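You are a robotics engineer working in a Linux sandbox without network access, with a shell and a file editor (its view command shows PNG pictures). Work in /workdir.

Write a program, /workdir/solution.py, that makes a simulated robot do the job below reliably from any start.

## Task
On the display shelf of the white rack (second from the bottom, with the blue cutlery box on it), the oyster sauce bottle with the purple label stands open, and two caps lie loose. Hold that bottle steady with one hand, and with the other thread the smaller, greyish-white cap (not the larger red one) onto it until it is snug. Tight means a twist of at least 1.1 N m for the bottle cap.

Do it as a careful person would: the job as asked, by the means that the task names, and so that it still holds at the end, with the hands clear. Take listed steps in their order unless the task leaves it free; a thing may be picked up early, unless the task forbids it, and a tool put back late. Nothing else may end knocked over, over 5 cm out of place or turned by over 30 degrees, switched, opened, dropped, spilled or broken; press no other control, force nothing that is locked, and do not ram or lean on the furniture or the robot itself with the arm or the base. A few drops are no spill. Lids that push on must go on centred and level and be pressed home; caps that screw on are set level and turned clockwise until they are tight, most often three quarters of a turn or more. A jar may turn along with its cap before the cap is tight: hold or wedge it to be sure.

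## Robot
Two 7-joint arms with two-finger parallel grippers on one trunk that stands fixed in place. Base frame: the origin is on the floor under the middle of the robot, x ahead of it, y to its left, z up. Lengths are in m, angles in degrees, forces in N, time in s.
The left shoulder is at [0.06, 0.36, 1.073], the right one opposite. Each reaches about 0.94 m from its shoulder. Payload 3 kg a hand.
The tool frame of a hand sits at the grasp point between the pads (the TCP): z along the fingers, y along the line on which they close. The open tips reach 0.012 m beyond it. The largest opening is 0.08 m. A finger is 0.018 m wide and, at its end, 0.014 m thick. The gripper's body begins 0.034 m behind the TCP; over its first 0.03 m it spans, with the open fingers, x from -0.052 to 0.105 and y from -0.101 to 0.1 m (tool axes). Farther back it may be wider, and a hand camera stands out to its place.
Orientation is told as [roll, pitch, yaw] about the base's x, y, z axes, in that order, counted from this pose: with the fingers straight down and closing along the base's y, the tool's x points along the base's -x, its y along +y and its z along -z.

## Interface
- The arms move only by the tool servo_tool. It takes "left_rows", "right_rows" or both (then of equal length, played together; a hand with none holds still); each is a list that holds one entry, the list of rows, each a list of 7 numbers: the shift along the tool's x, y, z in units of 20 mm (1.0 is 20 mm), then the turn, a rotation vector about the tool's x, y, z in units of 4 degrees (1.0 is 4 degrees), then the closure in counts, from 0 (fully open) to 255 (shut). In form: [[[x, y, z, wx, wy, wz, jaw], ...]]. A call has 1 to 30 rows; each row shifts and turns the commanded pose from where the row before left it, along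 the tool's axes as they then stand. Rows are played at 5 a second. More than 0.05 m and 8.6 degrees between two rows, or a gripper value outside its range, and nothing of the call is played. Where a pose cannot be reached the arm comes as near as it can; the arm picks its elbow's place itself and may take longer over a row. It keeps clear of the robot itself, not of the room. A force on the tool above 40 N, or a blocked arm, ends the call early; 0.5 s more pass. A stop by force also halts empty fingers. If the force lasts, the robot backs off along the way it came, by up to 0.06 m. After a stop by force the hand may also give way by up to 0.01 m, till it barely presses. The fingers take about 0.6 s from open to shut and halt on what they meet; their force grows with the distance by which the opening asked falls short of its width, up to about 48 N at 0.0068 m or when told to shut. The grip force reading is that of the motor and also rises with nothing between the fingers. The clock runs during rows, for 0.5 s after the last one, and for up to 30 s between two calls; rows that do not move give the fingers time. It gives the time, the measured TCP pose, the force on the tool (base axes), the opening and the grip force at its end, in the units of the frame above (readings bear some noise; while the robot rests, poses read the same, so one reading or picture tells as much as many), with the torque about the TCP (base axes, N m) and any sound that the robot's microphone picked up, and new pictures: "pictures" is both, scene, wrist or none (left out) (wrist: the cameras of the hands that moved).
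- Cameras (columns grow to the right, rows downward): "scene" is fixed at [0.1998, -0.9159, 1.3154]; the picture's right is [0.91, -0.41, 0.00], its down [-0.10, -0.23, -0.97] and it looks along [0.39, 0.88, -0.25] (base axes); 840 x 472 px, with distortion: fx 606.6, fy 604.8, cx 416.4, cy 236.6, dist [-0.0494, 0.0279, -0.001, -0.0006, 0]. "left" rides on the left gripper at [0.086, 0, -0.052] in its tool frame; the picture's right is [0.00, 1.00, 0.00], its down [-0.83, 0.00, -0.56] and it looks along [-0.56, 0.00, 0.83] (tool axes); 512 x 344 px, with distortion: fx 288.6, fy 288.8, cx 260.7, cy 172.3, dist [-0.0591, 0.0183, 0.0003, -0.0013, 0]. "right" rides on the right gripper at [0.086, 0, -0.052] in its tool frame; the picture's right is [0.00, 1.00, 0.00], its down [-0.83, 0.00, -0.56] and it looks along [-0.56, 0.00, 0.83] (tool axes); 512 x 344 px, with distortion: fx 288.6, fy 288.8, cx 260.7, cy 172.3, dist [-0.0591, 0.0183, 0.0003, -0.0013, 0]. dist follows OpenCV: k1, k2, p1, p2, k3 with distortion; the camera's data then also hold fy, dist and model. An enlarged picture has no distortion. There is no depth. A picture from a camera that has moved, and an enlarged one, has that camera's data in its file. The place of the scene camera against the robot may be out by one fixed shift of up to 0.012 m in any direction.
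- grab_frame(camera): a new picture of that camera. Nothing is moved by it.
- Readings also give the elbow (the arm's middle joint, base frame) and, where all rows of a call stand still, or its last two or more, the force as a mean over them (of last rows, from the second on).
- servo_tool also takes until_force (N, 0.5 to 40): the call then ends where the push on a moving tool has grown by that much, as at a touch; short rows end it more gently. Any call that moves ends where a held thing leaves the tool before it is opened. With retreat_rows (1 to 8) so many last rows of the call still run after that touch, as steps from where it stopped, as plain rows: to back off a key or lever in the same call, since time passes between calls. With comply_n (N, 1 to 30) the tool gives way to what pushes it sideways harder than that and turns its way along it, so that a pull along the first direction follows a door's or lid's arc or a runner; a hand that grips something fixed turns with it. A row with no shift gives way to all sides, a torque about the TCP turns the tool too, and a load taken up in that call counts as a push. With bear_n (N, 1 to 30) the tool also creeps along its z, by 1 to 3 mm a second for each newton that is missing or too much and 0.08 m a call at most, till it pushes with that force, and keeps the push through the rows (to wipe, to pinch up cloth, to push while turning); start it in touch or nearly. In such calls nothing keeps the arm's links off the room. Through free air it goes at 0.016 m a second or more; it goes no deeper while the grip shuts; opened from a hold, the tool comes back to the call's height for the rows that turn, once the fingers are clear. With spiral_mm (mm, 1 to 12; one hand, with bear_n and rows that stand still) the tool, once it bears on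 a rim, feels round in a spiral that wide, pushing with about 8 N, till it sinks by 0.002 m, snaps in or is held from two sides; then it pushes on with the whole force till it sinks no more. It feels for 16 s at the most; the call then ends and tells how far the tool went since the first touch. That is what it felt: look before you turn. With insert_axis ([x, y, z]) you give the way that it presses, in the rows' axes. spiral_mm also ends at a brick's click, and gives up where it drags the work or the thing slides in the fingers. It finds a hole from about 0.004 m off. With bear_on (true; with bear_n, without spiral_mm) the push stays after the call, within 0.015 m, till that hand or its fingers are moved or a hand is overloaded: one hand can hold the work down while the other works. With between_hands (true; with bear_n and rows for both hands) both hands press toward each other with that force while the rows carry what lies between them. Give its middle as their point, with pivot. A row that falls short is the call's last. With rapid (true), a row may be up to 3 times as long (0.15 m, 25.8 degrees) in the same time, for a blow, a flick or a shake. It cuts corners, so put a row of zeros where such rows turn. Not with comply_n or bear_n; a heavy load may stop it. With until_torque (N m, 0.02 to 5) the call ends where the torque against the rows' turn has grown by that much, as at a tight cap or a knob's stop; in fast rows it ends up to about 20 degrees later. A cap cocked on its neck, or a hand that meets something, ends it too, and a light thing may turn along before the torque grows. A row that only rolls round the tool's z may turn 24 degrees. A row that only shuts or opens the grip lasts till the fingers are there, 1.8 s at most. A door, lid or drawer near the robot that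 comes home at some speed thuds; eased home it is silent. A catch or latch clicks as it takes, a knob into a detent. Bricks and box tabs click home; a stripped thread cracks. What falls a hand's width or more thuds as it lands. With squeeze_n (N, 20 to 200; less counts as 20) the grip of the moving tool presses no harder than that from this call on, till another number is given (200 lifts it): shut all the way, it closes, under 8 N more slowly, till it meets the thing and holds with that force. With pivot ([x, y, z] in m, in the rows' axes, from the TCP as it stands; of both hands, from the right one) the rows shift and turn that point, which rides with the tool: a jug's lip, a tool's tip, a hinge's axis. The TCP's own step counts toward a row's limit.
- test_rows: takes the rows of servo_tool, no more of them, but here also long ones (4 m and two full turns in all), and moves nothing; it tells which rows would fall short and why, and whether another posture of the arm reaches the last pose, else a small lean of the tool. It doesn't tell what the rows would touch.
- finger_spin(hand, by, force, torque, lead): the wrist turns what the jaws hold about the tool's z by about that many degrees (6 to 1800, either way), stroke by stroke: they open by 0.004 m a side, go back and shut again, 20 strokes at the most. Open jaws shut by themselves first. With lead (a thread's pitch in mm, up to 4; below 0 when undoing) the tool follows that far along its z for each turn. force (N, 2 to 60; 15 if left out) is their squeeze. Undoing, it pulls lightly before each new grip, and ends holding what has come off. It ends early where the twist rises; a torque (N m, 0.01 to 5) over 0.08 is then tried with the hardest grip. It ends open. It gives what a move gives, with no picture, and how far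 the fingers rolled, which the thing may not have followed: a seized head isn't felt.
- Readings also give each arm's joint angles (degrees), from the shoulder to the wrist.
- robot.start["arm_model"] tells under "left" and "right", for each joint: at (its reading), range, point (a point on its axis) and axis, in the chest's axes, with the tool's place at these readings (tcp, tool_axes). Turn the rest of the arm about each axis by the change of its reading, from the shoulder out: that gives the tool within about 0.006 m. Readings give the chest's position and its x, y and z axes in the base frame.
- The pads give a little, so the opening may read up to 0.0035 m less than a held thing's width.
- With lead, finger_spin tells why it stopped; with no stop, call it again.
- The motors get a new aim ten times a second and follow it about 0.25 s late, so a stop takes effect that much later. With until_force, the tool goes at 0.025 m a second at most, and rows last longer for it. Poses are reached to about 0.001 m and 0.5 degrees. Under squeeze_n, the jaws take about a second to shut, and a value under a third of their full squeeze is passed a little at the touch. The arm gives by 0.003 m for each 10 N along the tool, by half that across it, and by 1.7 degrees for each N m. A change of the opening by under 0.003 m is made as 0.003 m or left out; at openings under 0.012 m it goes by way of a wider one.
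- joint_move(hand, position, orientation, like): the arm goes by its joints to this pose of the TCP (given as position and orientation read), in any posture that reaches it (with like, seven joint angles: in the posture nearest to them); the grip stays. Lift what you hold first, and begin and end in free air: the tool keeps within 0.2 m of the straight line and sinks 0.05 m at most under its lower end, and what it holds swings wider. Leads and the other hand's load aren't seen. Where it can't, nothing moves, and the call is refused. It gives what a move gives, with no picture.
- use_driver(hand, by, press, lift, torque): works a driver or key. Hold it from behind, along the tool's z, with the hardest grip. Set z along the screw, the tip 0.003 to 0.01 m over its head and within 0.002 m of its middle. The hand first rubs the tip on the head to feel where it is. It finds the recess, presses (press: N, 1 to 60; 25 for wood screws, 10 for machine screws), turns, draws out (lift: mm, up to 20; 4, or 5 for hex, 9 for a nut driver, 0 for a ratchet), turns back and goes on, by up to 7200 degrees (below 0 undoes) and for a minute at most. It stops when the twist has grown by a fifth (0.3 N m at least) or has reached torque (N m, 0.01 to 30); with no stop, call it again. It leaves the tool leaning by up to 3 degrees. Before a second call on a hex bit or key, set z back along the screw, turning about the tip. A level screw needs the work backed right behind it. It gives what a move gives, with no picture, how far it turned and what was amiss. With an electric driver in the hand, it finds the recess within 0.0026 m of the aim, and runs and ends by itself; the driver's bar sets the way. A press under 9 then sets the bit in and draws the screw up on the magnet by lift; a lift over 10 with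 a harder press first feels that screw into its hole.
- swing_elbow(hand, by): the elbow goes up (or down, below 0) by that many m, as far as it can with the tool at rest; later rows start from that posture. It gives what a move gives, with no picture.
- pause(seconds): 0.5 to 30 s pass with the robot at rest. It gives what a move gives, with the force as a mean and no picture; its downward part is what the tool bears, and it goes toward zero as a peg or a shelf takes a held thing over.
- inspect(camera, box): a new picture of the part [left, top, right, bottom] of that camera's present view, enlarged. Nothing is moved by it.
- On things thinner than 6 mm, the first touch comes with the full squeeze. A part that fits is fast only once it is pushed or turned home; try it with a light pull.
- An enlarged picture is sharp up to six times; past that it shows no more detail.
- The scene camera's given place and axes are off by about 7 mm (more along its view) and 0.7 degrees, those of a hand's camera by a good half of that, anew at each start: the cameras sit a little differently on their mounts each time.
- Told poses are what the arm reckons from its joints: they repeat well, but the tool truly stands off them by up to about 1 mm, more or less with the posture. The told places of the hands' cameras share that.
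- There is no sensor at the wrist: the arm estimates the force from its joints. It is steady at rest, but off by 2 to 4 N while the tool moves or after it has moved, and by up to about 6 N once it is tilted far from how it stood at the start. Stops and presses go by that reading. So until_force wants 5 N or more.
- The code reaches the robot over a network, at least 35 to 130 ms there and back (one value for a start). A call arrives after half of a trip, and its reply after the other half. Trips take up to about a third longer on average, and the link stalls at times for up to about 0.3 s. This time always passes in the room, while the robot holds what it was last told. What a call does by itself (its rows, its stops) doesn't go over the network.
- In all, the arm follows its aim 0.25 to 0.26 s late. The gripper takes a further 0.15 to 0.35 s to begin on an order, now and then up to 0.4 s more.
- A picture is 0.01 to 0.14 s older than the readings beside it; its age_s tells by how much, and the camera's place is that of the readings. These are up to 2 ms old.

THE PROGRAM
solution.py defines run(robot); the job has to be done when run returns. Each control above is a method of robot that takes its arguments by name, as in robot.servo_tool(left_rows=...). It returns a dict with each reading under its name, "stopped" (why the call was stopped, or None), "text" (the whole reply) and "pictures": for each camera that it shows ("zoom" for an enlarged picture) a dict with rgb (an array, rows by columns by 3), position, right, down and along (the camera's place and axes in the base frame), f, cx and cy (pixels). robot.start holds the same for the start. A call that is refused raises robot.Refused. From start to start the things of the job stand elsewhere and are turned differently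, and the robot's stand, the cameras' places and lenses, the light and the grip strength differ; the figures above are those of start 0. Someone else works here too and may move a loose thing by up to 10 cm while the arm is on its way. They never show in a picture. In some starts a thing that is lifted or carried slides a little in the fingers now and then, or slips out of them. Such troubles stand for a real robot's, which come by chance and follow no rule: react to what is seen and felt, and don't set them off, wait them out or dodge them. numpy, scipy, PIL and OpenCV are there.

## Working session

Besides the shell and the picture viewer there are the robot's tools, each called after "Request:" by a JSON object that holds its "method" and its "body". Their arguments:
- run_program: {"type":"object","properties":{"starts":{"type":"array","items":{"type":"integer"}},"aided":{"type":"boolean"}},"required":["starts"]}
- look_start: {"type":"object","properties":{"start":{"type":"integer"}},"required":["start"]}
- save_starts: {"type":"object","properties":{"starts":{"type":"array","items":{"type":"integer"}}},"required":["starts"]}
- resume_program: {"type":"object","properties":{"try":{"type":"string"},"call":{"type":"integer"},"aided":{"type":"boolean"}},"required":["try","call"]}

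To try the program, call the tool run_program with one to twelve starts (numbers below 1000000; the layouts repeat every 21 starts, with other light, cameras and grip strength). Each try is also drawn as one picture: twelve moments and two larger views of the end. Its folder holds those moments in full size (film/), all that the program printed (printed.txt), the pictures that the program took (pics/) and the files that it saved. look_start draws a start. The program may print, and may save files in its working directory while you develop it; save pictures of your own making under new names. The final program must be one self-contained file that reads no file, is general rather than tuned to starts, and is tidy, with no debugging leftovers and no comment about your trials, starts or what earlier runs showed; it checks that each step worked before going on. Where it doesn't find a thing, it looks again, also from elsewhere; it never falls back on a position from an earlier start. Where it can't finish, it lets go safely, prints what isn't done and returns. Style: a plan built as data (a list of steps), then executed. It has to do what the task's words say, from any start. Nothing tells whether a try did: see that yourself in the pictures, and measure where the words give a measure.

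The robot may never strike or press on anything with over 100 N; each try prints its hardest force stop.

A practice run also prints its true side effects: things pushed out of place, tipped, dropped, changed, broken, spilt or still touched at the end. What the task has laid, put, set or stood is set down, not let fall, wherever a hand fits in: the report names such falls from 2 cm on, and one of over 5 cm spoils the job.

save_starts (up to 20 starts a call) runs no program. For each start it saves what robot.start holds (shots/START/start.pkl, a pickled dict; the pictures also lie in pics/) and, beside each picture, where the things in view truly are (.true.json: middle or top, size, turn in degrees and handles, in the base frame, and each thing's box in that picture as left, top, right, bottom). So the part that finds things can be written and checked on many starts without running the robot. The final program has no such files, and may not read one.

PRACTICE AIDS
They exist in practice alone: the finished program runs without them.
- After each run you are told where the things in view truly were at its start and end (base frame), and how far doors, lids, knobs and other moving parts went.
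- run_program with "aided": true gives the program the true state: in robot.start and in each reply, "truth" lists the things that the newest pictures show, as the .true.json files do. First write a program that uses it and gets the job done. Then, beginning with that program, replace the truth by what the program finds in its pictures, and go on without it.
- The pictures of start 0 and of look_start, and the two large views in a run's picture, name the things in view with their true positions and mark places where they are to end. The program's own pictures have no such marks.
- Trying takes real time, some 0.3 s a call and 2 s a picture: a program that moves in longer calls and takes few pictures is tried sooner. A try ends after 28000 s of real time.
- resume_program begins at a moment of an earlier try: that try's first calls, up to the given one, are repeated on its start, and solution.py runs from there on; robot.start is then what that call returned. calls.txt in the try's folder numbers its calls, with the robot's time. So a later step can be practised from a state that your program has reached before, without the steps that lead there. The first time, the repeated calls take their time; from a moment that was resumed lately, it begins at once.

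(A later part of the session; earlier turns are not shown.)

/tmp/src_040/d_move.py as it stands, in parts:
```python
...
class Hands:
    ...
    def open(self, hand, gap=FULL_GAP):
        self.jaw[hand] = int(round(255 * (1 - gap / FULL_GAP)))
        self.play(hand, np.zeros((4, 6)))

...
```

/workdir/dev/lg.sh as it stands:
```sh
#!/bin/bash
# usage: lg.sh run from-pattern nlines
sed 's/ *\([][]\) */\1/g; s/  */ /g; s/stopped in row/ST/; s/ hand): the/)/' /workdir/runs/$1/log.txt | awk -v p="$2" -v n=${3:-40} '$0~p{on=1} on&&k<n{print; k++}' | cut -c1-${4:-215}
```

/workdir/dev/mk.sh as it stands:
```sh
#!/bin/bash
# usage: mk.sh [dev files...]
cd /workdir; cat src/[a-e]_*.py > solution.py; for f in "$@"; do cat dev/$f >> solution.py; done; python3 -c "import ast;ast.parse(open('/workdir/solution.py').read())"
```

```bash
cd /workdir && r=$(ls runs | tail -1); dev/lg.sh $r "bring the bottle out" 70 250 | sed 's/ Tz [^ ]* q7 [^ ]*//; s/Tz [^ ]* q7 [^ ]*//; s/ c (.*[0-9])//; s/ c None//'
```

```text
== bring the bottle out
 1 t217 servo r{'squeeze_n': 200}[0.8154 -0.1362 0.9724]gap 0.0322/0.0799 g45 F[-0.9 0.5 0.] sc 0.79 b ([0.819, -0.137, 0.891], 176.0, 0) 
 2 t218 servo r[0.8154 -0.1362 0.9861]gap 0.0314/0.0799 g45 F[-1.2 -0.3 -4.5] sc 0.60 b ([0.818, -0.136, 0.892], 177.0, 1) 
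 3 t220 servo r{'until_force': 8}[0.8153 -0.1364 0.9849]gap 0.0314/0.0799 g45 F[-1.5 -1.9 -3.3] sc 0.64 b ([0.818, -0.137, 0.891], 177.0, 1) ST 5 (right) force on the tool changed by as muc
 4 t221 servo r[0.8156 -0.1365 0.985]gap 0.0319/0.0799 g6 F[-1.6 -1.9 -4.1] sc 0.64 b ([0.819, -0.137, 0.891], 177.0, 1) 
 5 t222 servo r[0.8156 -0.1363 0.9851]gap 0.0348/0.0799 g0 F[-1.4 -1.1 0.2] sc 0.63 b ([0.819, -0.136, 0.89], 177.0, 0) 
 6 t224 servo r[0.8156 -0.1363 0.9851]gap 0.0398/0.0799 g0 F[-1.6 -1.5 0.1] sc 0.63 b ([0.819, -0.136, 0.89], 177.0, 0) 
 7 t226 servo r[0.8156 -0.1363 0.9851]gap 0.0799/0.0799 g0 F[-1.8 -1.6 0.1] sc 0.63 b ([0.819, -0.136, 0.89], 177.0, 0) 
 8 t228 servo r[0.7591 -0.1166 0.9842]gap 0.0799/0.0799 g0 F[-1.2 -0.8 -0.3] sc 0.65 b ([0.819, -0.136, 0.89], 177.0, 0) 
 9 t228 grab_ r[0.7591 -0.1166 0.9842]gap 0.0799/0.0799 g0 F[-1.2 -0.8 -0.3] sc 0.65 b ([0.819, -0.136, 0.89], 177.0, 0) 
 find_bottle[0.8172 -0.1367 0.8]
 10 t230 servo r[0.8147 -0.1358 0.9716]gap 0.0799/0.0799 g0 F[-2.1 -0.3 -1.] sc 0.80 b ([0.819, -0.136, 0.89], 177.0, 0) 
 11 t233 servo r{'squeeze_n': 200}[0.8146 -0.1358 0.9719]gap 0.0322/0.0799 g45 F[-1.9 0. -0.7] sc 0.81 b ([0.818, -0.137, 0.891], 177.0, 0) 
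 12 t234 servo r[0.8149 -0.1365 0.9862]gap 0.0322/0.0799 g45 F[-1.5 -0.3 -5.3] sc 0.60 b ([0.819, -0.137, 0.905], 177.0, 0) 
 13 t235 swing r{'by': -0.01588219154095949}[0.8148 -0.1357 0.9863]gap 0.0322/0.0799 g45 F[-2.1 -0.4 -5.] sc 0.59 b ([0.819, -0.136, 0.905], 177.0, 1) 
 steer right 0.31 (22 poses)
 14 t237 servo r[0.7727 -0.1231 0.9865]gap 0.0322/0.0799 g45 F[-1.7 -0.3 -4.4] sc 0.60 b ([0.777, -0.124, 0.905], 177.0, 0) 
 steer right 0.31 (21 poses)
 15 t239 servo r[0.806 -0.0937 0.9871]gap 0.0322/0.0799 g45 F[-1.6 -1.7 -4.] sc 0.59 b ([0.81, -0.094, 0.906], -175.0, 0) 
 steer right 0.32 (20 poses)
 16 t240 servo r[0.8366 -0.0663 0.9864]gap 0.0322/0.0799 g45 F[-2.3 -0.8 -4.2] sc 0.37 b ([0.841, -0.066, 0.905], -167.0, 0) 
 steer right 0.30 (19 poses)
 17 t242 servo r[0.8276 -0.0225 0.9864]gap 0.0322/0.0799 g45 F[-1.3 1. -4.1] sc 0.58 b ([0.832, -0.022, 0.905], -166.0, 1) 
 18 t243 swing r{'by': 0.007153341067099195}[0.8277 -0.0227 0.9864]gap 0.0322/0.0799 g45 F[-1.5 1.3 -4.] sc 0.59 b ([0.832, -0.022, 0.905], -166.0, 1) 
 steer right 0.37 (18 poses)
 19 t244 servo r[0.8182 0.0204 0.9865]gap 0.0322/0.0799 g45 F[-1.1 -0.6 -4.1] sc 0.61 b ([0.822, 0.02, 0.905], -168.0, 0) 
 20 t246 swing r{'by': 0.007862295624347482}[0.8186 0.02 0.9867]gap 0.0322/0.0799 g45 F[-1.8 -0.4 -3.7] sc 0.59 b ([0.822, 0.02, 0.905], -168.0, 0) 
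 steer right 0.40 (17 poses)
 21 t247 servo r[0.8082 0.063 0.9863]gap 0.0322/0.0799 g45 F[-1.8 -0.4 -4.2] sc 0.61 b ([0.813, 0.063, 0.905], -169.0, 1) 
 steer right 0.42 (16 poses)
 22 t249 servo r[0.778 0.0851 0.9866]gap 0.0322/0.0799 g45 F[-0.9 0. -3.7] sc 0.61 b ([0.782, 0.085, 0.905], -168.0, 1) 
 steer right 0.40 (15 poses)
 23 t250 servo r[0.746 0.1067 0.9866]gap 0.0322/0.0799 g44 F[-2.1 -0.9 -4.1] sc 0.56 b ([0.75, 0.107, 0.905], -167.0, 1) 
 steer right 0.42 (14 poses)
 24 t252 servo r[0.7153 0.1278 0.9865]gap 0.0322/0.0799 g45 F[-0.7 -0.8 -5.2] sc 0.60 b ([0.719, 0.128, 0.905], -166.0, 1) 
 steer right 0.40 (13 poses)
 25 t253 servo r[0.6824 0.1512 0.9862]gap 0.0322/0.0799 g46 F[-0.7 -1.2 -4.1] sc 0.52 b ([0.686, 0.152, 0.905], -165.0, 1) 
 steer right 0.41 (12 poses)
 26 t254 servo r[0.6546 0.1718 0.987]gap 0.0317/0.0799 g45 F[-0.1 0.2 -3.6] sc 0.40 b ([0.659, 0.173, 0.905], -152.0, 1) 
 steer right 0.41 (11 poses)
 27 t256 servo r[0.6263 0.1918 0.9856]gap 0.0317/0.0799 g46 F[-1.1 0.7 -3.5] sc 0.57 b ([0.63, 0.194, 0.903], -143.0, 1) 
 steer right 0.42 (10 poses)
 28 t258 servo r[0.5973 0.213 0.9872]gap 0.0317/0.0799 g45 F[-1.1 1. -4.3] sc 0.86 b ([0.6, 0.215, 0.905], -134.0, 1) 
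 steer right 0.40 (9 poses)
 29 t259 servo r[0.5663 0.2321 0.986]gap 0.0317/0.0799 g46 F[0. 1. -4.4] sc 1.18 b ([0.57, 0.235, 0.904], -127.0, 1) 
 steer right 0.35 (8 poses)
 30 t261 servo r[0.5362 0.2518 0.9864]gap 0.0317/0.0799 g45 F[-0.1 -0.3 -4.7] sc 0.78 b ([0.539, 0.255, 0.904], -118.0, 1) 
 steer right 0.30 (7 poses)
 31 t262 servo r[0.5055 0.2702 0.9867]gap 0.0317/0.0799 g45 F[-0.9 -0.2 -3.7] sc 0.62 b ([0.508, 0.274, 0.904], -111.0, 1) 
 steer right 0.34 (6 poses)
 32 t264 servo r[0.4578 0.2841 0.9868]gap 0.0317/0.0799 g45 F[-0.4 0.1 -4.1] sc 0.47 b ([0.46, 0.288, 0.904], -108.0, 1) 
 steer right 0.34 (5 poses)
 33 t266 servo r[0.4109 0.2973 0.9863]gap 0.0317/0.0799 g45 F[-0.4 0.9 -4.6] sc 0.41 b ([0.413, 0.301, 0.904], -106.0, 1) 
 steer right 0.36 (4 poses)
 34 t267 servo r[0.3634 0.3116 0.987]gap 0.0317/0.0799 g45 F[0. 0. -3.3] sc 0.34 b ([0.365, 0.315, 0.905], -104.0, 1) 
 steer right 0.40 (3 poses)
 35 t270 servo r[0.2982 0.2978 1.0913]gap 0.0317/0.0799 g45 F[0.1 -0.5 -3.6] sc 1.01 b ([0.298, 0.302, 1.009], -78.0, 1) 
 cpu 0.6 rss 145 MB
== hold the bottle steady
 36 t272 servo l[0.3 0.3037 0.9797]gap 0.0799/0.0317 g0 F[2.6 2.2 -2.7] sc 0.59 b ([0.299, 0.302, 1.009], -78.0, 1) 
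 37 t275 servo l{'squeeze_n': 200}[0.2997 0.3033 0.9796]gap 0.0521/0.0317 g45 F[1.6 0.9 -3.4] sc 0.60 b ([0.3, 0.302, 1.009], -78.0, 1) 
 38 t276 servo r[0.2991 0.2976 1.0912]gap 0.0322/0.0521 g6 F[1.9 0.6 -1.5] sc 0.93 b ([0.3, 0.302, 1.009], -78.0, 0) 
 39 t277 servo r[0.2989 0.2981 1.0913]gap 0.0350/0.0521 g0 F[0.2 0.1 1.4] sc 0.92 b ([0.3, 0.302, 1.009], -78.0, 0) 
 40 t279 servo r[0.2989 0.2981 1.0912]gap 0.0401/0.0521 g0 F[0. 0.2 1.3] sc 0.92 b ([0.3, 0.302, 1.009], -78.0, 0) 
 41 t281 servo r[0.2989 0.2981 1.0912]gap 0.0799/0.0521 g0 F[0. 0.1 1.4] sc 0.92 b ([0.3, 0.302, 1.009], -78.0, 0) 
 cpu 0.0 rss 145 MB
```

```bash
cd /workdir && dev/mk.sh trace.py
```

```text
(no output)
```

Request:
{"method": "run_program", "body": {"starts": [133,147,153,161,162,165], "aided": true}}

```text
start 133: the program ran to its end; ended at 329 s after 225 calls; force stops 0; side effects: none; picture: runs/042_start133/film.png
truly, at the start (base frame, m): oyster sauce bottle middle [0.784, -0.048, 0.89], turned -159.0 degrees; light soy sauce bottle middle [0.785, 0.096, 1.357], turned -77.0 degrees; magnetic price tag middle [0.697, -0.018, 1.215], turned -90.0 degrees; magnetic price tag middle [0.697, -0.304, 1.215], turned -90.0 degrees; dark soy sauce bottle middle [0.788, -0.015, 1.357], turned -89.0 degrees; light soy sauce bottle middle [0.896, 0.103, 1.357], turned -93.0 degrees; bottle cap middle [0.785, 0.096, 1.47], turned -77.0 degrees; magnetic price tag middle [0.697, -0.49, 1.215], turned -90.0 degrees; dark soy sauce bottle middle [0.895, -0.021, 1.357], turned -92.0 degrees; oyster sauce bottle middle [0.786, -0.258, 1.326], turned -100.0 degrees; bottle cap middle [0.788, -0.015, 1.47], turned -89.0 degrees; oyster sauce bottle middle [0.783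, -0.371, 1.326], turned -89.0 degrees; bottle cap middle [0.896, 0.103, 1.47], turned -93.0 degrees; rice vinegar bottle middle [0.784, -0.14, 1.357], turned -77.0 degrees; magnetic price tag middle [0.697, -0.608, 1.215], turned -90.0 degrees; sugar jar middle [0.789, -0.491, 1.283], turned -88.0 degrees
truly, at the end (base frame, m): oyster sauce bottle middle [0.783, -0.049, 0.89], turned 180.0 degrees; bottle cap middle [0.783, -0.049, 0.977], turned -32.0 degrees; magnetic price tag middle [0.697, -0.098, 0.772], turned -90.0 degrees; magnetic price tag middle [0.697, -0.018, 1.215], turned -90.0 degrees; magnetic price tag middle [0.697, -0.136, 1.215], turned -90.0 degrees; magnetic price tag middle [0.697, 0.1, 1.215], turned -90.0 degrees; display cutlery box lid middle [0.886, 0.126, 0.868], turned to -0.0 degrees (shut 0.0, open 110.0); cutlery box middle [0.886, 0.126, 0.831], turned -85.0 degrees; magnetic price tag middle [0.697, -0.304, 1.215], turned -90.0 degrees; dark soy sauce bottle middle [0.788, -0.015, 1.357], turned -89.0 degrees; rice vinegar bottle middle [0.784, -0.14, 1.357], turned -77.0 degrees; light soy sauce bottle middle [0.785, 0.096, 1.357], turned -77.0 degrees; magnetic price tag middle [0.697, -0.382, 0.762], turned -90.0 degrees; jar lid middle [0.77, -0.4, 0.81], turned -90.0 degrees; oyster sauce bottle middle [0.786, -0.258, 1.326], turned -100.0 degrees; bottle cap middle [0.989, -0.236, 0.831], turned 150.0 degrees
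truly, parts that move: display cutlery box lid turns from 0 (shut) to 110 (open) degrees: -0 at the start, -0 to -0 on the way, -0 at the end
The cap took a twist of 1.33 N m.
The cap is tight and the bottle stands in its place.

start 147: the program ran to its end; ended at 564 s after 380 calls; force stops 0; side effects: none; picture: runs/042_start147/film.png
truly, at the start (base frame, m): oyster sauce bottle middle [0.799, 0.056, 0.89], turned 28.0 degrees; magnetic price tag middle [0.747, -0.154, 1.215], turned -90.0 degrees; magnetic price tag middle [0.747, -0.34, 1.215], turned -90.0 degrees; magnetic price tag middle [0.747, 0.25, 1.215], turned -90.0 degrees; magnetic price tag middle [0.747, 0.132, 1.215], turned -90.0 degrees; oyster sauce bottle middle [0.833, -0.221, 1.326], turned -89.0 degrees; sugar jar middle [0.838, -0.341, 1.283], turned -88.0 degrees; magnetic price tag middle [0.747, 0.014, 1.215], turned -90.0 degrees; oyster sauce bottle middle [0.836, -0.108, 1.326], turned -100.0 degrees; oyster sauce bottle middle [0.945, -0.104, 1.326], turned -90.0 degrees; jar lid middle [0.82, -0.25, 0.81], turned -90.0 degrees; jar lid middle [0.9, -0.376, 0.888], turned -92.0 degrees; magnetic price tag middle [0.747, -0.232, 0.762], turned -90.0 degrees; rice vinegar bottle middle [0.942, 0.01, 1.357], turned -87.0 degrees; jar lid middle [0.908, -0.449, 0.932], turned -104.0 degrees; magnetic price tag middle [0.747, 0.052, 0.772], turned -90.0 degrees
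truly, at the end (base frame, m): oyster sauce bottle middle [0.801, 0.05, 0.89], turned 28.0 degrees; bottle cap middle [0.801, 0.05, 0.977], turned 143.0 degrees; magnetic price tag middle [0.747, 0.052, 0.772], turned -90.0 degrees; magnetic price tag middle [0.747, 0.014, 1.215], turned -90.0 degrees; magnetic price tag middle [0.747, 0.132, 1.215], turned -90.0 degrees; magnetic price tag middle [0.747, -0.154, 1.215], turned -90.0 degrees; magnetic price tag middle [0.747, 0.25, 1.215], turned -90.0 degrees; display cutlery box lid middle [0.936, 0.275, 0.868], turned to -0.0 degrees (shut 0.0, open 110.0); rice vinegar bottle middle [0.834, 0.01, 1.357], turned -77.0 degrees; oyster sauce bottle middle [0.836, -0.108, 1.326], turned -100.0 degrees; cutlery box middle [0.936, 0.276, 0.831], turned -86.0 degrees; light soy sauce bottle middle [0.983, -0.184, 0.831], turned 150.0 degrees; dark soy sauce bottle middle [0.838, 0.134, 1.357], turned -89.0 degrees; bottle cap middle [1.039, -0.086, 0.831], turned 150.0 degrees; magnetic price tag middle [0.747, -0.34, 1.215], turned -90.0 degrees; oyster sauce bottle middle [0.833, -0.221, 1.326], turned -89.0 degrees
truly, parts that move: display cutlery box lid turns from 0 (shut) to 110 (open) degrees: -0 at the start, -0 to -0 on the way, -0 at the end
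Could not pick up the cap: stopped in row 9 (left hand): the held thing left the tool; the commanded pose is now the measured one
Could not pick up the cap: the cap is no longer where it was
Could not pick up the cap: stopped in row 2 (left hand): the held thing left the tool; the commanded pose is now the measured one
The cap took a twist of 1.40 N m.
The cap is tight and the bottle stands in its place.

start 153: the program ran to its end; ended at 547 s after 353 calls; force stops 0; side effects: none; picture: runs/042_start153/film.png
truly, at the start (base frame, m): oyster sauce bottle middle [0.516, 0.001, 0.89], turned 158.0 degrees; magnetic price tag middle [0.447, 0.114, 1.215], turned -90.0 degrees; magnetic price tag middle [0.447, 0.232, 1.215], turned -90.0 degrees; magnetic price tag middle [0.447, 0.35, 1.215], turned -90.0 degrees; rice vinegar bottle middle [0.534, 0.11, 1.357], turned -77.0 degrees; dark soy sauce bottle middle [0.538, 0.234, 1.357], turned -89.0 degrees; oyster sauce bottle middle [0.533, -0.121, 1.326], turned -89.0 degrees; oyster sauce bottle middle [0.536, -0.008, 1.326], turned -100.0 degrees; light soy sauce bottle middle [0.535, 0.346, 1.357], turned -77.0 degrees; dark soy sauce bottle middle [0.645, 0.229, 1.357], turned -92.0 degrees; jar lid middle [0.52, -0.15, 0.81], turned -90.0 degrees; jar lid middle [0.6, -0.276, 0.888], turned -92.0 degrees; oyster sauce bottle middle [0.645, -0.004, 1.326], turned -90.0 degrees; jar lid middle [0.608, -0.349, 0.932], turned -104.0 degrees; magnetic price tag middle [0.447, -0.132, 0.762], turned -90.0 degrees; sugar jar middle [0.6, -0.276, 0.847], turned -92.0 degrees
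truly, at the end (base frame, m): oyster sauce bottle middle [0.521, 0.002, 0.89], turned 147.0 degrees; bottle cap middle [0.521, 0.002, 0.977], turned -86.0 degrees; magnetic price tag middle [0.447, -0.132, 0.762], turned -90.0 degrees; jar lid middle [0.52, -0.15, 0.81], turned -90.0 degrees; jar lid middle [0.6, -0.276, 0.888], turned -92.0 degrees; magnetic price tag middle [0.447, 0.152, 0.772], turned -90.0 degrees; magnetic price tag middle [0.447, -0.054, 1.215], turned -90.0 degrees; sugar jar middle [0.6, -0.276, 0.847], turned -92.0 degrees; jar lid middle [0.608, -0.349, 0.932], turned -104.0 degrees; msg seasoning jar middle [0.608, -0.349, 0.871], turned -104.0 degrees; magnetic price tag middle [0.447, 0.114, 1.215], turned -90.0 degrees; bamboo salt jar middle [0.611, -0.415, 0.854], turned -104.0 degrees; magnetic price tag middle [0.447, -0.24, 1.215], turned -90.0 degrees; magnetic price tag middle [0.447, -0.358, 1.215], turned -90.0 degrees; magnetic price tag middle [0.447, 0.232, 1.215], turned -90.0 degrees; light soy sauce bottle middle [0.683, -0.084, 0.831], turned 150.0 degrees
truly, parts that move: display cutlery box lid turns from 0 (shut) to 110 (open) degrees: -0 at the start, -0 to -0 on the way, -0 at the end; display carton flap turns from 0 (shut) to 170 (open) degrees: -0 at the start, -0 to -0 on the way, -0 at the end
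Could not pick up the cap: stopped in row 10 (left hand): the held thing left the tool; the commanded pose is now the measured one
Could not pick up the cap: the cap is no longer where it was
The cap took a twist of 1.34 N m.
The cap is tight and the bottle stands in its place.

start 161: the program ran to its end; ended at 722 s after 523 calls; force stops 0; side effects: none; picture: runs/042_start161/film.png
truly, at the start (base frame, m): oyster sauce bottle middle [0.819, -0.136, 0.89], turned 176.0 degrees; magnetic price tag middle [0.447, -0.24, 1.215], turned -90.0 degrees; magnetic price tag middle [0.447, -0.358, 1.215], turned -90.0 degrees; rice vinegar bottle middle [0.534, 0.11, 1.357], turned -77.0 degrees; sugar jar middle [0.539, -0.241, 1.283], turned -88.0 degrees; oyster sauce bottle middle [0.536, -0.008, 1.326], turned -100.0 degrees; oyster sauce bottle middle [0.533, -0.121, 1.326], turned -89.0 degrees; msg seasoning jar middle [0.533, -0.358, 1.307], turned -85.0 degrees; magnetic price tag middle [0.447, -0.476, 1.215], turned -90.0 degrees; oyster sauce bottle middle [0.645, -0.004, 1.326], turned -90.0 degrees; bamboo salt jar middle [0.533, -0.473, 1.29], turned -77.0 degrees; jar lid middle [0.608, -0.349, 0.932], turned -104.0 degrees; jar lid middle [0.6, -0.276, 0.888], turned -92.0 degrees; msg seasoning jar middle [0.643, -0.36, 1.307], turned -91.0 degrees; jar lid middle [0.52, -0.15, 0.81], turned -90.0 degrees; magnetic price tag middle [0.447, -0.132, 0.762], turned -90.0 degrees
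truly, at the end (base frame, m): oyster sauce bottle middle [0.816, -0.134, 0.89], turned -167.0 degrees; magnetic price tag middle [0.447, -0.132, 0.762], turned -90.0 degrees; jar lid middle [0.52, -0.15, 0.81], turned -90.0 degrees; jar lid middle [0.6, -0.276, 0.888], turned -92.0 degrees; sugar jar middle [0.6, -0.276, 0.847], turned -92.0 degrees; magnetic price tag middle [0.447, -0.24, 1.215], turned -90.0 degrees; jar lid middle [0.608, -0.349, 0.932], turned -104.0 degrees; msg seasoning jar middle [0.608, -0.349, 0.871], turned -104.0 degrees; magnetic price tag middle [0.447, -0.054, 1.215], turned -90.0 degrees; display cutlery box lid middle [0.636, 0.376, 0.868], turned to -0.0 degrees (shut 0.0, open 110.0); light soy sauce bottle middle [0.683, -0.084, 0.831], turned 150.0 degrees; cutlery box middle [0.636, 0.376, 0.831], turned -85.0 degrees; magnetic price tag middle [0.447, -0.358, 1.215], turned -90.0 degrees; magnetic price tag middle [0.447, 0.35, 1.215], turned -90.0 degrees; bamboo salt jar middle [0.611, -0.414, 0.854], turned -104.0 degrees; magnetic price tag middle [0.447, 0.152, 0.772], turned -90.0 degrees
truly, parts that move: display cutlery box lid turns from 0 (shut) to 110 (open) degrees: -0 at the start, -0 to -0 on the way, -0 at the end; display carton flap turns from 0 (shut) to 170 (open) degrees: -0 at the start, -0 to -0 on the way, -0 at the end
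The cap took a twist of 1.64 N m.
The cap is tight and the bottle stands in its place.

start 162: the program ran to its end; ended at 758 s after 519 calls; force stops 0; side effects: none; picture: runs/042_start162/film.png
truly, at the start (base frame, m): oyster sauce bottle middle [0.792, -0.066, 0.89], turned -53.0 degrees; magnetic price tag middle [0.447, -0.254, 1.215], turned -90.0 degrees; oyster sauce bottle middle [0.536, -0.208, 1.326], turned -100.0 degrees; rice vinegar bottle middle [0.534, -0.09, 1.357], turned -77.0 degrees; dark soy sauce bottle middle [0.538, 0.034, 1.357], turned -89.0 degrees; oyster sauce bottle middle [0.533, -0.321, 1.326], turned -89.0 degrees; magnetic price tag middle [0.447, -0.44, 1.215], turned -90.0 degrees; rice vinegar bottle middle [0.642, -0.09, 1.357], turned -87.0 degrees; dark soy sauce bottle middle [0.645, 0.029, 1.357], turned -92.0 degrees; magnetic price tag middle [0.447, -0.048, 0.772], turned -90.0 degrees; jar lid middle [0.52, -0.35, 0.81], turned -90.0 degrees; bottle cap middle [0.57, -0.07, 0.807], turned -90.0 degrees; magnetic price tag middle [0.447, -0.332, 0.762], turned -90.0 degrees; magnetic price tag middle [0.447, -0.558, 1.215], turned -90.0 degrees; display cutlery box lid middle [0.636, 0.175, 0.868], turned to -0.0 degrees (shut 0.0, open 110.0); light soy sauce bottle middle [0.683, -0.284, 0.831], turned 150.0 degrees
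truly, at the end (base frame, m): oyster sauce bottle middle [0.795, -0.061, 0.89], turned -54.0 degrees; magnetic price tag middle [0.447, -0.048, 0.772], turned -90.0 degrees; magnetic price tag middle [0.447, -0.332, 0.762], turned -90.0 degrees; jar lid middle [0.52, -0.35, 0.81], turned -90.0 degrees; magnetic price tag middle [0.447, -0.254, 1.215], turned -90.0 degrees; magnetic price tag middle [0.447, -0.086, 1.215], turned -90.0 degrees; light soy sauce bottle middle [0.683, -0.284, 0.831], turned 150.0 degrees; magnetic price tag middle [0.447, 0.032, 1.215], turned -90.0 degrees; jar lid middle [0.6, -0.476, 0.888], turned -92.0 degrees; magnetic price tag middle [0.447, -0.44, 1.215], turned -90.0 degrees; sugar jar middle [0.6, -0.476, 0.847], turned -92.0 degrees; bottle cap middle [0.739, -0.186, 0.831], turned 150.0 degrees; oyster sauce bottle middle [0.536, -0.208, 1.326], turned -100.0 degrees; display cutlery box lid middle [0.636, 0.175, 0.868], turned to -0.0 degrees (shut 0.0, open 110.0); cutlery box middle [0.636, 0.176, 0.831], turned -86.0 degrees; oyster sauce bottle middle [0.533, -0.321, 1.326], turned -89.0 degrees
truly, parts that move: display cutlery box lid turns from 0 (shut) to 110 (open) degrees: -0 at the start, -0 to -0 on the way, -0 at the end; display carton flap turns from 0 (shut) to 170 (open) degrees: -0 at the start, -0 to -0 on the way, -0 at the end
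Could not reach for the bottle: the bottle is no longer where it was
solution.py:1001: RuntimeWarning: All-NaN slice encountered
  light, redder, bluer = [blurred(image, 1.2) - np.nanmedian(view.at(image, shelf))
Could not find the bottle and the cap: the bottle was not seen on the shelf
The cap took a twist of 1.33 N m.
The cap is tight and the bottle stands in its place.

start 165: the program ran to its end; ended at 550 s after 368 calls; force stops 0; side effects: none; picture: runs/042_start165/film.png
truly, at the start (base frame, m): oyster sauce bottle middle [0.872, -0.081, 0.89], turned -180.0 degrees; magnetic price tag middle [0.497, 0.164, 1.215], turned -90.0 degrees; magnetic price tag middle [0.497, 0.282, 1.215], turned -90.0 degrees; rice vinegar bottle middle [0.584, 0.16, 1.357], turned -77.0 degrees; magnetic price tag middle [0.497, 0.4, 1.215], turned -90.0 degrees; oyster sauce bottle middle [0.586, 0.042, 1.326], turned -100.0 degrees; dark soy sauce bottle middle [0.588, 0.285, 1.357], turned -89.0 degrees; spray bottle box middle [0.6, -0.57, 1.352], turned -87.0 degrees; rice vinegar bottle middle [0.692, 0.161, 1.357], turned -87.0 degrees; oyster sauce bottle middle [0.695, 0.046, 1.326], turned -90.0 degrees; bamboo salt jar middle [0.583, -0.423, 1.29], turned -77.0 degrees; display carton flap middle [0.753, -0.515, 1.034], turned to -0.0 degrees (shut 0.0, open 170.0); magnetic price tag middle [0.497, -0.19, 1.215], turned -90.0 degrees; dark soy sauce bottle middle [0.695, 0.279, 1.357], turned -92.0 degrees; magnetic price tag middle [0.497, 0.202, 0.772], turned -90.0 degrees; spray bottle box middle [0.753, -0.515, 0.916], turned -97.0 degrees
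truly, at the end (base frame, m): oyster sauce bottle middle [0.874, -0.083, 0.89], turned 157.0 degrees; magnetic price tag middle [0.497, 0.282, 1.215], turned -90.0 degrees; magnetic price tag middle [0.497, 0.202, 0.772], turned -90.0 degrees; magnetic price tag middle [0.497, 0.4, 1.215], turned -90.0 degrees; magnetic price tag middle [0.497, 0.164, 1.215], turned -90.0 degrees; display cutlery box lid middle [0.686, 0.426, 0.868], turned to -0.0 degrees (shut 0.0, open 110.0); cutlery box middle [0.686, 0.426, 0.831], turned -85.0 degrees; magnetic price tag middle [0.497, -0.004, 1.215], turned -90.0 degrees; dark soy sauce bottle middle [0.588, 0.285, 1.357], turned -89.0 degrees; rice vinegar bottle middle [0.584, 0.16, 1.357], turned -77.0 degrees
truly, parts that move: display carton flap turns from 0 (shut) to 170 (open) degrees: -0 at the start, -0 to -0 on the way, -0 at the end; display cutlery box lid turns from 0 (shut) to 110 (open) degrees: -0 at the start, -0 to -0 on the way, -0 at the end
The cap took a twist of 1.29 N m.
The cap is tight and the bottle stands in its place.
```

```bash
cd /workdir && cat > dev/lg2.sh <<'E'
#!/bin/bash
# usage: lg2.sh run first last : compact lines of calls first..last
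sed 's/ *\([][]\) */\1/g; s/  */ /g; s/stopped in row/ST/; s/ hand): the/)/; s/Tz [^ ]* q7 [^ ]*//' /workdir/runs/$1/log.txt | awk -v a=$2 -v b=$3 '$2~/^t[0-9]+$/{n=$1} n>=a&&n<=b{print}' | grep -v "cpu\|steer" | cut -c1-${4:-190}
E
chmod +x dev/lg2.sh; grep -n "TROUBLE" -B1 runs/042_start147/log.txt runs/042_start153/log.txt | grep servo | cut -c1-60; dev/lg2.sh 042_start147 72 100 | grep -v joint
```

```text
runs/042_start147/log.txt-107- 82 t127 servo l [0.7961 0.060
runs/042_start147/log.txt-198-157 t240 servo l [0.7993 0.050
runs/042_start153/log.txt-124- 98 t173 servo l [0.4791 0.090
 74 t111 servo l[0.6088 0.2351 0.8526]gap 0.0801/0.0517 g0 F[-0.8 0.2 -0.9] sc 2.28 b ([0.55, 0.001, 0.929], 8.0, 1) c ([0.87, 0.03, 0.807], -90.0, 0) 
 75 t115 servo l[0.862 0.0247 0.8527]gap 0.0801/0.0517 g0 F[-1.3 0.4 -1.] sc 1.02 b ([0.55, 0.001, 0.929], 8.0, 1) c ([0.87, 0.03, 0.807], -90.0, 0) 
 76 t115 grab_ l[0.862 0.0247 0.8527]gap 0.0801/0.0517 g0 F[-1.3 0.4 -1.] sc 1.02 b ([0.55, 0.001, 0.929], 8.0, 1) c ([0.87, 0.03, 0.807], -90.0, 0) 
 find_cap[0.8694 0.0298 0.8]
 77 t117 servo l[0.8673 0.0301 0.8477]gap 0.0801/0.0517 g0 F[-0.3 -0.3 -1.3] sc 0.91 b ([0.55, 0.001, 0.929], 8.0, 1) c ([0.87, 0.03, 0.807], -90.0, 0) 
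 78 t118 servo l[0.8683 0.0298 0.8292]gap 0.0801/0.0517 g0 F[0.7 -1.8 0.] sc 0.75 b ([0.55, 0.001, 0.929], 8.0, 1) c ([0.87, 0.03, 0.807], -90.0, 0) 
 79 t120 servo l{'until_force': 10}[0.8683 0.0294 0.8177]gap 0.0801/0.0517 g0 F[1.9 -0.7 1.9] sc 0.67 b ([0.55, 0.001, 0.929], 8.0, 1) c ([0.87, 0.03, 0.807], -90.0, 0) 
 80 t124 servo l{'squeeze_n': 20}[0.8682 0.0299 0.8174]gap 0.0374/0.0517 g17 F[1.4 -0.9 0.8] sc 0.69 b ([0.55, 0.001, 0.929], 8.0, 1) c ([0.87, 0.029, 0.807], -90.0, 0) 
 81 t125 servo l[0.8679 0.0311 0.8376]gap 0.0374/0.0517 g18 F[-0.2 -0.1 -0.6] sc 0.85 b ([0.55, 0.001, 0.929], 8.0, 1) c ([0.869, 0.031, 0.825], -91.0, 2) 
 82 t127 servo l[0.7961 0.0605 0.8375]gap 0.0275/0.0517 g0 F[1.3 0.7 -1.5] sc 1.25 b ([0.55, 0.001, 0.929], 8.0, 1) c ([0.8, 0.051, 0.807], -92.0, 0) ST 9 (left) held thing left the tool; th
!! TROUBLE ST 9 (left) held thing left the tool; the commanded pose is now the measured one
== find the cap
 83 t128 servo l[0.7752 0.0701 0.8525]gap 0.0000/0.0517 g1 F[1.3 0. -0.5] sc 1.56 b ([0.55, 0.001, 0.928], 8.0, 1) c ([0.8, 0.051, 0.807], -92.0, 0) 
 84 t131 servo l[0.6101 0.2352 0.8531]gap 0.0000/0.0515 g1 F[-1.1 1.3 -2.1] sc 2.28 b ([0.55, 0.001, 0.928], 8.0, 1) c ([0.8, 0.051, 0.807], -92.0, 0) 
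 85 t133 servo l[0.6101 0.2355 0.9316]gap 0.0000/0.0515 g0 F[1.1 1.4 -0.8] sc 2.51 b ([0.55, 0.001, 0.928], 8.0, 1) c ([0.8, 0.051, 0.807], -92.0, 0) 
 87 t135 servo l[0.609 0.2352 0.8512]gap 0.0000/0.0515 g0 F[1.6 -0.4 -0.5] sc 2.28 b ([0.55, 0.001, 0.928], 8.0, 1) c ([0.8, 0.051, 0.807], -92.0, 0) 
 88 t139 servo l[0.8604 0.0253 0.8521]gap 0.0000/0.0515 g1 F[-0.7 -0.8 -0.2] sc 1.03 b ([0.55, 0.001, 0.928], 8.0, 1) c ([0.8, 0.051, 0.807], -92.0, 0) 
 89 t140 servo l[0.8684 0.0292 0.8283]gap 0.0000/0.0515 g0 F[0.3 -0.7 1.] sc 0.77 b ([0.55, 0.001, 0.928], 8.0, 1) c ([0.8, 0.051, 0.807], -92.0, 0) 
 90 t142 servo l{'until_force': 6}[0.8679 0.0301 0.8163]gap 0.0000/0.0515 g0 F[0.3 0. 0.6] sc 0.72 b ([0.55, 0.001, 0.928], 8.0, 1) c ([0.8, 0.051, 0.807], -92.0, 0) 
 91 t144 servo l[0.8679 0.0301 0.8162]gap 0.0000/0.0515 g0 F[0.5 0. 0.7] sc 0.72 b ([0.55, 0.001, 0.928], 8.0, 1) c ([0.8, 0.051, 0.807], -92.0, 0) 
 92 t146 servo l[0.868 0.0302 0.8162]gap 0.0041/0.0515 g0 F[-0.3 0. 1.4] sc 0.68 b ([0.55, 0.001, 0.928], 8.0, 1) c ([0.8, 0.051, 0.807], -92.0, 0) 
 93 t147 servo l[0.8681 0.0302 0.8161]gap 0.0080/0.0515 g0 F[-0.3 0.1 1.4] sc 0.69 b ([0.55, 0.001, 0.928], 8.0, 1) c ([0.8, 0.051, 0.807], -92.0, 0) 
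 94 t149 servo l[0.8684 0.0304 0.8162]gap 0.0797/0.0515 g0 F[-0.3 0. 1.5] sc 0.71 b ([0.55, 0.001, 0.928], 8.0, 1) c ([0.8, 0.051, 0.807], -92.0, 0) 
 95 t150 servo l[0.8602 0.0259 0.8522]gap 0.0797/0.0515 g0 F[0.9 -0.4 -0.8] sc 1.04 b ([0.55, 0.001, 0.928], 8.0, 1) c ([0.8, 0.051, 0.807], -92.0, 0) 
 96 t154 servo l[0.6097 0.2351 0.8516]gap 0.0797/0.0515 g0 F[0.3 -1.6 -0.8] sc 2.28 b ([0.55, 0.001, 0.928], 9.0, 1) c ([0.8, 0.051, 0.807], -92.0, 0) 
 97 t156 servo l[0.6101 0.2347 0.9328]gap 0.0797/0.0515 g0 F[1.6 -1. -1.1] sc 2.54 b ([0.55, 0.001, 0.928], 9.0, 1) c ([0.8, 0.051, 0.807], -92.0, 0) 
== pick up the cap
 99 t159 servo l[0.6099 0.2436 0.8531]gap 0.0797/0.0515 g0 F[-1.1 0.1 0.7] sc 2.18 b ([0.55, 0.001, 0.928], 9.0, 1) c ([0.8, 0.051, 0.807], -92.0, 0) 
100 t164 servo l[0.8651 0.0294 0.8536]gap 0.0797/0.0515 g0 F[0.1 0.2 0.3] sc 0.88 b ([0.55, 0.001, 0.928], 9.0, 1) c ([0.8, 0.051, 0.807], -92.0, 0) 
```

```bash
cd /workdir && grep -l "left the tool" runs/*/printed.txt | while read f; do echo $f $(grep -c "left the tool" $f) $(grep "left the tool" $f | cut -c1-32 | sort -u); done; dev/lg2.sh 042_start147 153 158; dev/lg2.sh 042_start153 94 99;  dev/lg2.sh 039_start132 132 150 | grep -v joint
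```

```text
runs/013_start5/printed.txt 1 >> stopped in row 2 (right ha
runs/027_start57/printed.txt 1 Could not bring the bottle out:
runs/034_start133/printed.txt 1 Could not hold the bottle steady
runs/035_start133/printed.txt 1 2 [([0.402, -0.033, 0.046], 20.0
runs/042_start147/printed.txt 2 Could not pick up the cap: stopp
runs/042_start153/printed.txt 1 Could not pick up the cap: stopp
153 t232 servo l[0.8007 0.0504 0.8152]gap 0.0459/0.0512 g0 F[1.7 -0.9 1.] sc 0.52 b ([0.55, 0.002, 0.929], 11.0, 1) c ([0.801, 0.05, 0.807], -92.0, 0) 
154 t234 servo l[0.7999 0.0508 0.8152]gap 0.0598/0.0512 g0 F[1.8 -1.7 1.] sc 0.59 b ([0.55, 0.002, 0.929], 11.0, 1) c ([0.801, 0.05, 0.807], -92.0, 0) 
155 t235 servo l[0.7999 0.0502 0.8159]gap 0.0598/0.0512 g0 F[0.5 0.9 -1.1] sc 0.53 b ([0.55, 0.002, 0.929], 11.0, 1) c ([0.801, 0.05, 0.807], -92.0, 0) 
156 t238 servo l{'squeeze_n': 20}[0.8003 0.0504 0.8154]gap 0.0377/0.0512 g18 F[1. 0.9 0.] sc 0.51 b ([0.55, 0.002, 0.929], 11.0, 1) c ([0.8, 0.05, 0.807], -92.0, 0) 
157 t240 servo l[0.7993 0.0505 0.844]gap 0.0326/0.0512 g0 F[1.6 -1.6 -0.4] sc 0.65 b ([0.55, 0.002, 0.929], 11.0, 1) c ([0.802, 0.047, 0.807], -86.0, 0) ST 2 (left) held thing left the tool;
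!! TROUBLE ST 2 (left) held thing left the tool; the commanded pose is now the measured one
== find the cap
158 t240 servo l[0.8005 0.0502 0.8431]gap 0.0075/0.0512 g0 F[0.5 -0.5 0.1] sc 0.58 b ([0.55, 0.002, 0.928], 11.0, 1) c ([0.802, 0.047, 0.807], -86.0, 0) 
 94 t163 servo l[0.5666 0.131 0.8282]gap 0.0799/0.0517 g0 F[0.1 -0.2 -0.1] sc 0.85 b ([0.3, -0.201, 0.931], 122.0, 1) c ([0.57, 0.13, 0.807], -90.0, 0) 
 95 t165 servo l{'until_force': 10}[0.5683 0.1315 0.8164]gap 0.0799/0.0517 g0 F[-1. -0.1 0.1] sc 0.69 b ([0.3, -0.201, 0.931], 122.0, 1) c ([0.57, 0.13, 0.807], -90.0, 0) 
 96 t169 servo l{'squeeze_n': 20}[0.5679 0.131 0.8159]gap 0.0374/0.0517 g18 F[-0.9 -0.9 0.6] sc 0.69 b ([0.3, -0.201, 0.931], 122.0, 1) c ([0.57, 0.131, 0.807], -90.0, 0) 
 97 t170 servo l[0.5672 0.1315 0.8356]gap 0.0374/0.0517 g18 F[0.4 -1.4 -0.8] sc 0.85 b ([0.3, -0.201, 0.931], 122.0, 1) c ([0.569, 0.132, 0.827], -89.0, 0) 
 98 t173 servo l[0.4791 0.0904 0.8362]gap 0.0337/0.0517 g0 F[0.2 -2. 0.1] sc 1.23 b ([0.3, -0.201, 0.931], 122.0, 1) c ([0.514, 0.1, 0.807], -81.0, 0) ST 10 (left) held thing left the tool; 
!! TROUBLE ST 10 (left) held thing left the tool; the commanded pose is now the measured one
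== find the cap
 99 t174 servo l[0.4778 0.0911 0.8514]gap 0.0151/0.0517 g0 F[-1. -1.8 -1.2] sc 0.99 b ([0.3, -0.201, 0.93], 122.0, 1) c ([0.514, 0.1, 0.807], -81.0, 0) 
133 t220 servo l[0.3116 0.0375 0.8497]gap 0.0800/0.0515 g0 F[-0.6 0.8 1.] sc 1.25 b ([0.3, -0.2, 0.932], 123.0, 1) c ([0.57, 0.13, 0.807], -90.0, 0) 
134 t224 servo l[0.5632 0.128 0.8485]gap 0.0800/0.0515 g0 F[-0.4 0.5 0.3] sc 1.01 b ([0.3, -0.2, 0.932], 123.0, 1) c ([0.57, 0.13, 0.807], -90.0, 0) 
135 t224 grab_ l[0.5632 0.128 0.8485]gap 0.0800/0.0515 g0 F[-0.4 0.5 0.3] sc 1.01 b ([0.3, -0.2, 0.932], 123.0, 1) c ([0.57, 0.13, 0.807], -90.0, 0) 
 find_cap[0.5665 0.1325 0.8]
136 t234 servo l[0.5649 0.1324 0.8442]gap 0.0800/0.0515 g0 F[0.2 0.7 0.2] sc 0.96 b ([0.3, -0.2, 0.932], 123.0, 1) c ([0.57, 0.13, 0.807], -90.0, 0) 
137 t235 servo l[0.5666 0.1323 0.815]gap 0.0800/0.0515 g0 F[0. 1.4 -1.8] sc 0.68 b ([0.3, -0.2, 0.932], 123.0, 1) c ([0.57, 0.13, 0.807], -90.0, 0) 
138 t239 servo l{'squeeze_n': 20}[0.5666 0.1324 0.8147]gap 0.0374/0.0515 g20 F[-1.6 1.1 -1.] sc 0.68 b ([0.3, -0.2, 0.932], 123.0, 1) c ([0.569, 0.133, 0.807], -90.0, 0) 
139 t240 servo l[0.5659 0.1319 0.8347]gap 0.0374/0.0515 g19 F[-0.5 -1. 1.3] sc 0.89 b ([0.3, -0.2, 0.932], 123.0, 1) c ([0.568, 0.132, 0.827], -90.0, 0) 
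140 t243 servo l[0.4767 0.0929 0.8351]gap 0.0374/0.0515 g20 F[-0.5 1.3 -1.] sc 1.22 b ([0.3, -0.2, 0.932], 123.0, 1) c ([0.479, 0.094, 0.828], -90.0, 0) 
141 t244 servo l[0.4763 0.0919 0.8295]gap 0.0374/0.0515 g19 F[0.7 0.6 -2.] sc 1.09 b ([0.3, -0.2, 0.932], 123.0, 1) c ([0.479, 0.092, 0.822], -90.0, 0) 
142 t246 servo l{'until_force': 6}[0.4767 0.0926 0.8147]gap 0.0374/0.0515 g19 F[-0.1 1.5 1.1] sc 0.70 b ([0.3, -0.2, 0.931], 123.0, 1) c ([0.479, 0.093, 0.807], -90.0, 0) ST 9 (left) force o
143 t248 servo l[0.4767 0.0926 0.8147]gap 0.0371/0.0515 g48 F[0. 1.2 0.5] sc 0.70 b ([0.3, -0.2, 0.931], 123.0, 1) c ([0.479, 0.093, 0.807], -90.0, 0) 
144 t249 servo l[0.4767 0.0926 0.8147]gap 0.0410/0.0515 g0 F[0. 1.2 0.5] sc 0.70 b ([0.3, -0.2, 0.931], 123.0, 1) c ([0.479, 0.093, 0.807], -90.0, 0) 
145 t251 servo l[0.4768 0.0926 0.8146]gap 0.0460/0.0515 g0 F[-0.2 1.3 0.4] sc 0.70 b ([0.3, -0.2, 0.931], 123.0, 1) c ([0.479, 0.093, 0.807], -90.0, 0) 
146 t253 servo l[0.4768 0.0926 0.8146]gap 0.0800/0.0515 g0 F[-0.1 1.3 0.5] sc 0.70 b ([0.3, -0.2, 0.931], 123.0, 1) c ([0.479, 0.093, 0.807], -90.0, 0) 
147 t254 servo l[0.4758 0.0927 0.835]gap 0.0800/0.0515 g0 F[-1.4 0.4 -1.] sc 1.20 b ([0.3, -0.2, 0.931], 123.0, 1) c ([0.479, 0.093, 0.807], -90.0, 0) 
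148 t255 servo l[0.4773 0.0924 0.8498]gap 0.0800/0.0515 g0 F[-1. -0.8 -1.9] sc 1.03 b ([0.3, -0.2, 0.931], 123.0, 1) c ([0.479, 0.093, 0.807], -90.0, 0) 
149 t258 servo l[0.312 0.0376 0.8489]gap 0.0800/0.0515 g0 F[0.1 -0.6 -1.] sc 1.25 b ([0.3, -0.2, 0.931], 123.0, 1) c ([0.479, 0.093, 0.807], -90.0, 0) 
150 t259 servo l[0.3118 0.0372 0.93]gap 0.0800/0.0515 g0 F[-1.4 1.3 -2.2] sc 1.38 b ([0.3, -0.2, 0.931], 123.0, 1) c ([0.479, 0.093, 0.807], -90.0, 0) 
```

```bash
cd /workdir && cat > dev/t39.py <<'E'
import sys,glob,re,numpy as np
n=0
for f in sorted(glob.glob('/workdir/runs/'+sys.argv[1]+'/log.txt')):
    t=open(f).read()
    m=re.search(r'== pick up the cap\n(.*?)(== run the cap|\Z)',t,re.S)
    if not m: continue
    rows=[]
    for l in m[1].split('\n'):
        m=re.match(r' *(\d+) t(\d+) (\w+) (\w)(\{.*\})? \[(.*?)\] gap ([\d.]+).* c \(\[(.*?)\], (.*?), (.*?)\)',l)
        if m and .033<float(m[7])<.0395:
            p,c=np.array(m[6].split(),float),np.array(eval(m[8]))
            if np.linalg.norm(p-c)<.04: rows.append((round((p[2]-c[2])*1000),int(float(m[10])),p[2]))
    if not rows: continue
    d=[r[0] for r in rows if r[2]<.95 or 1]
    n+=1
    print(f.split('/')[-2][:3]+'_'+f.split('start')[1][:-8],'z0 %.4f'%rows[0][2],'d %d..%d'%(min(d),max(d)),'tilt',max(r[1] for r in rows),end=' | ' if n%3 else '\n')
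E
python3 dev/t39.py '0[234]*'
```

```text
020_42 z0 0.8153 d 7..8 tilt 9 | 020_43 z0 0.8146 d 6..8 tilt 2 | 020_44 z0 0.8138 d 7..12 tilt 6
020_45 z0 0.8146 d 6..8 tilt 36 | 020_46 z0 0.8144 d 7..12 tilt 30 | 020_47 z0 0.8141 d 7..11 tilt 2
025_48 z0 0.8138 d 7..11 tilt 26 | 025_49 z0 0.8144 d 7..8 tilt 1 | 025_52 z0 0.8144 d 7..11 tilt 12
025_53 z0 0.8146 d 7..11 tilt 13 | 025_54 z0 0.8141 d 6..7 tilt 11 | 025_55 z0 0.8143 d 6..11 tilt 26
027_50 z0 0.8142 d 7..11 tilt 2 | 027_56 z0 0.8149 d 7..9 tilt 1 | 027_58 z0 0.8140 d 7..8 tilt 12
027_59 z0 0.8140 d 7..11 tilt 6 | 027_60 z0 0.8145 d 7..9 tilt 6 | 027_61 z0 0.8141 d 6..7 tilt 2
027_62 z0 0.8145 d 6..8 tilt 3 | 029_51 z0 0.8141 d 6..11 tilt 16 | 029_56 z0 0.8149 d 7..8 tilt 6
029_57 z0 0.8143 d 7..8 tilt 8 | 029_59 z0 0.8143 d 7..11 tilt 17 | 029_65 z0 0.8142 d 6..8 tilt 27
029_81 z0 0.8161 d 8..13 tilt 10 | 030_102 z0 0.8147 d 7..8 tilt 18 | 030_71 z0 0.8137 d 6..11 tilt 3
030_72 z0 0.8150 d 7..11 tilt 31 | 030_77 z0 0.8145 d 7..11 tilt 20 | 030_78 z0 0.8148 d 5..8 tilt 45
030_82 z0 0.8144 d 7..11 tilt 4 | 032_119 z0 0.8148 d 7..9 tilt 33 | 032_77 z0 0.8144 d 6..11 tilt 22
032_98 z0 0.8149 d 7..11 tilt 6 | 039_131 z0 0.8132 d 6..7 tilt 9 | 039_132 z0 0.8147 d 7..8 tilt 9
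042_133 z0 0.8143 d 7..11 tilt 18 | 042_147 z0 0.8174 d 6..13 tilt 13 | 042_153 z0 0.8159 d 7..11 tilt 4
042_161 z0 0.8145 d 7..11 tilt 6 | 042_162 z0 0.8146 d 5..10 tilt 36 | 042_165 z0 0.8141 d 6..11 tilt 21
```

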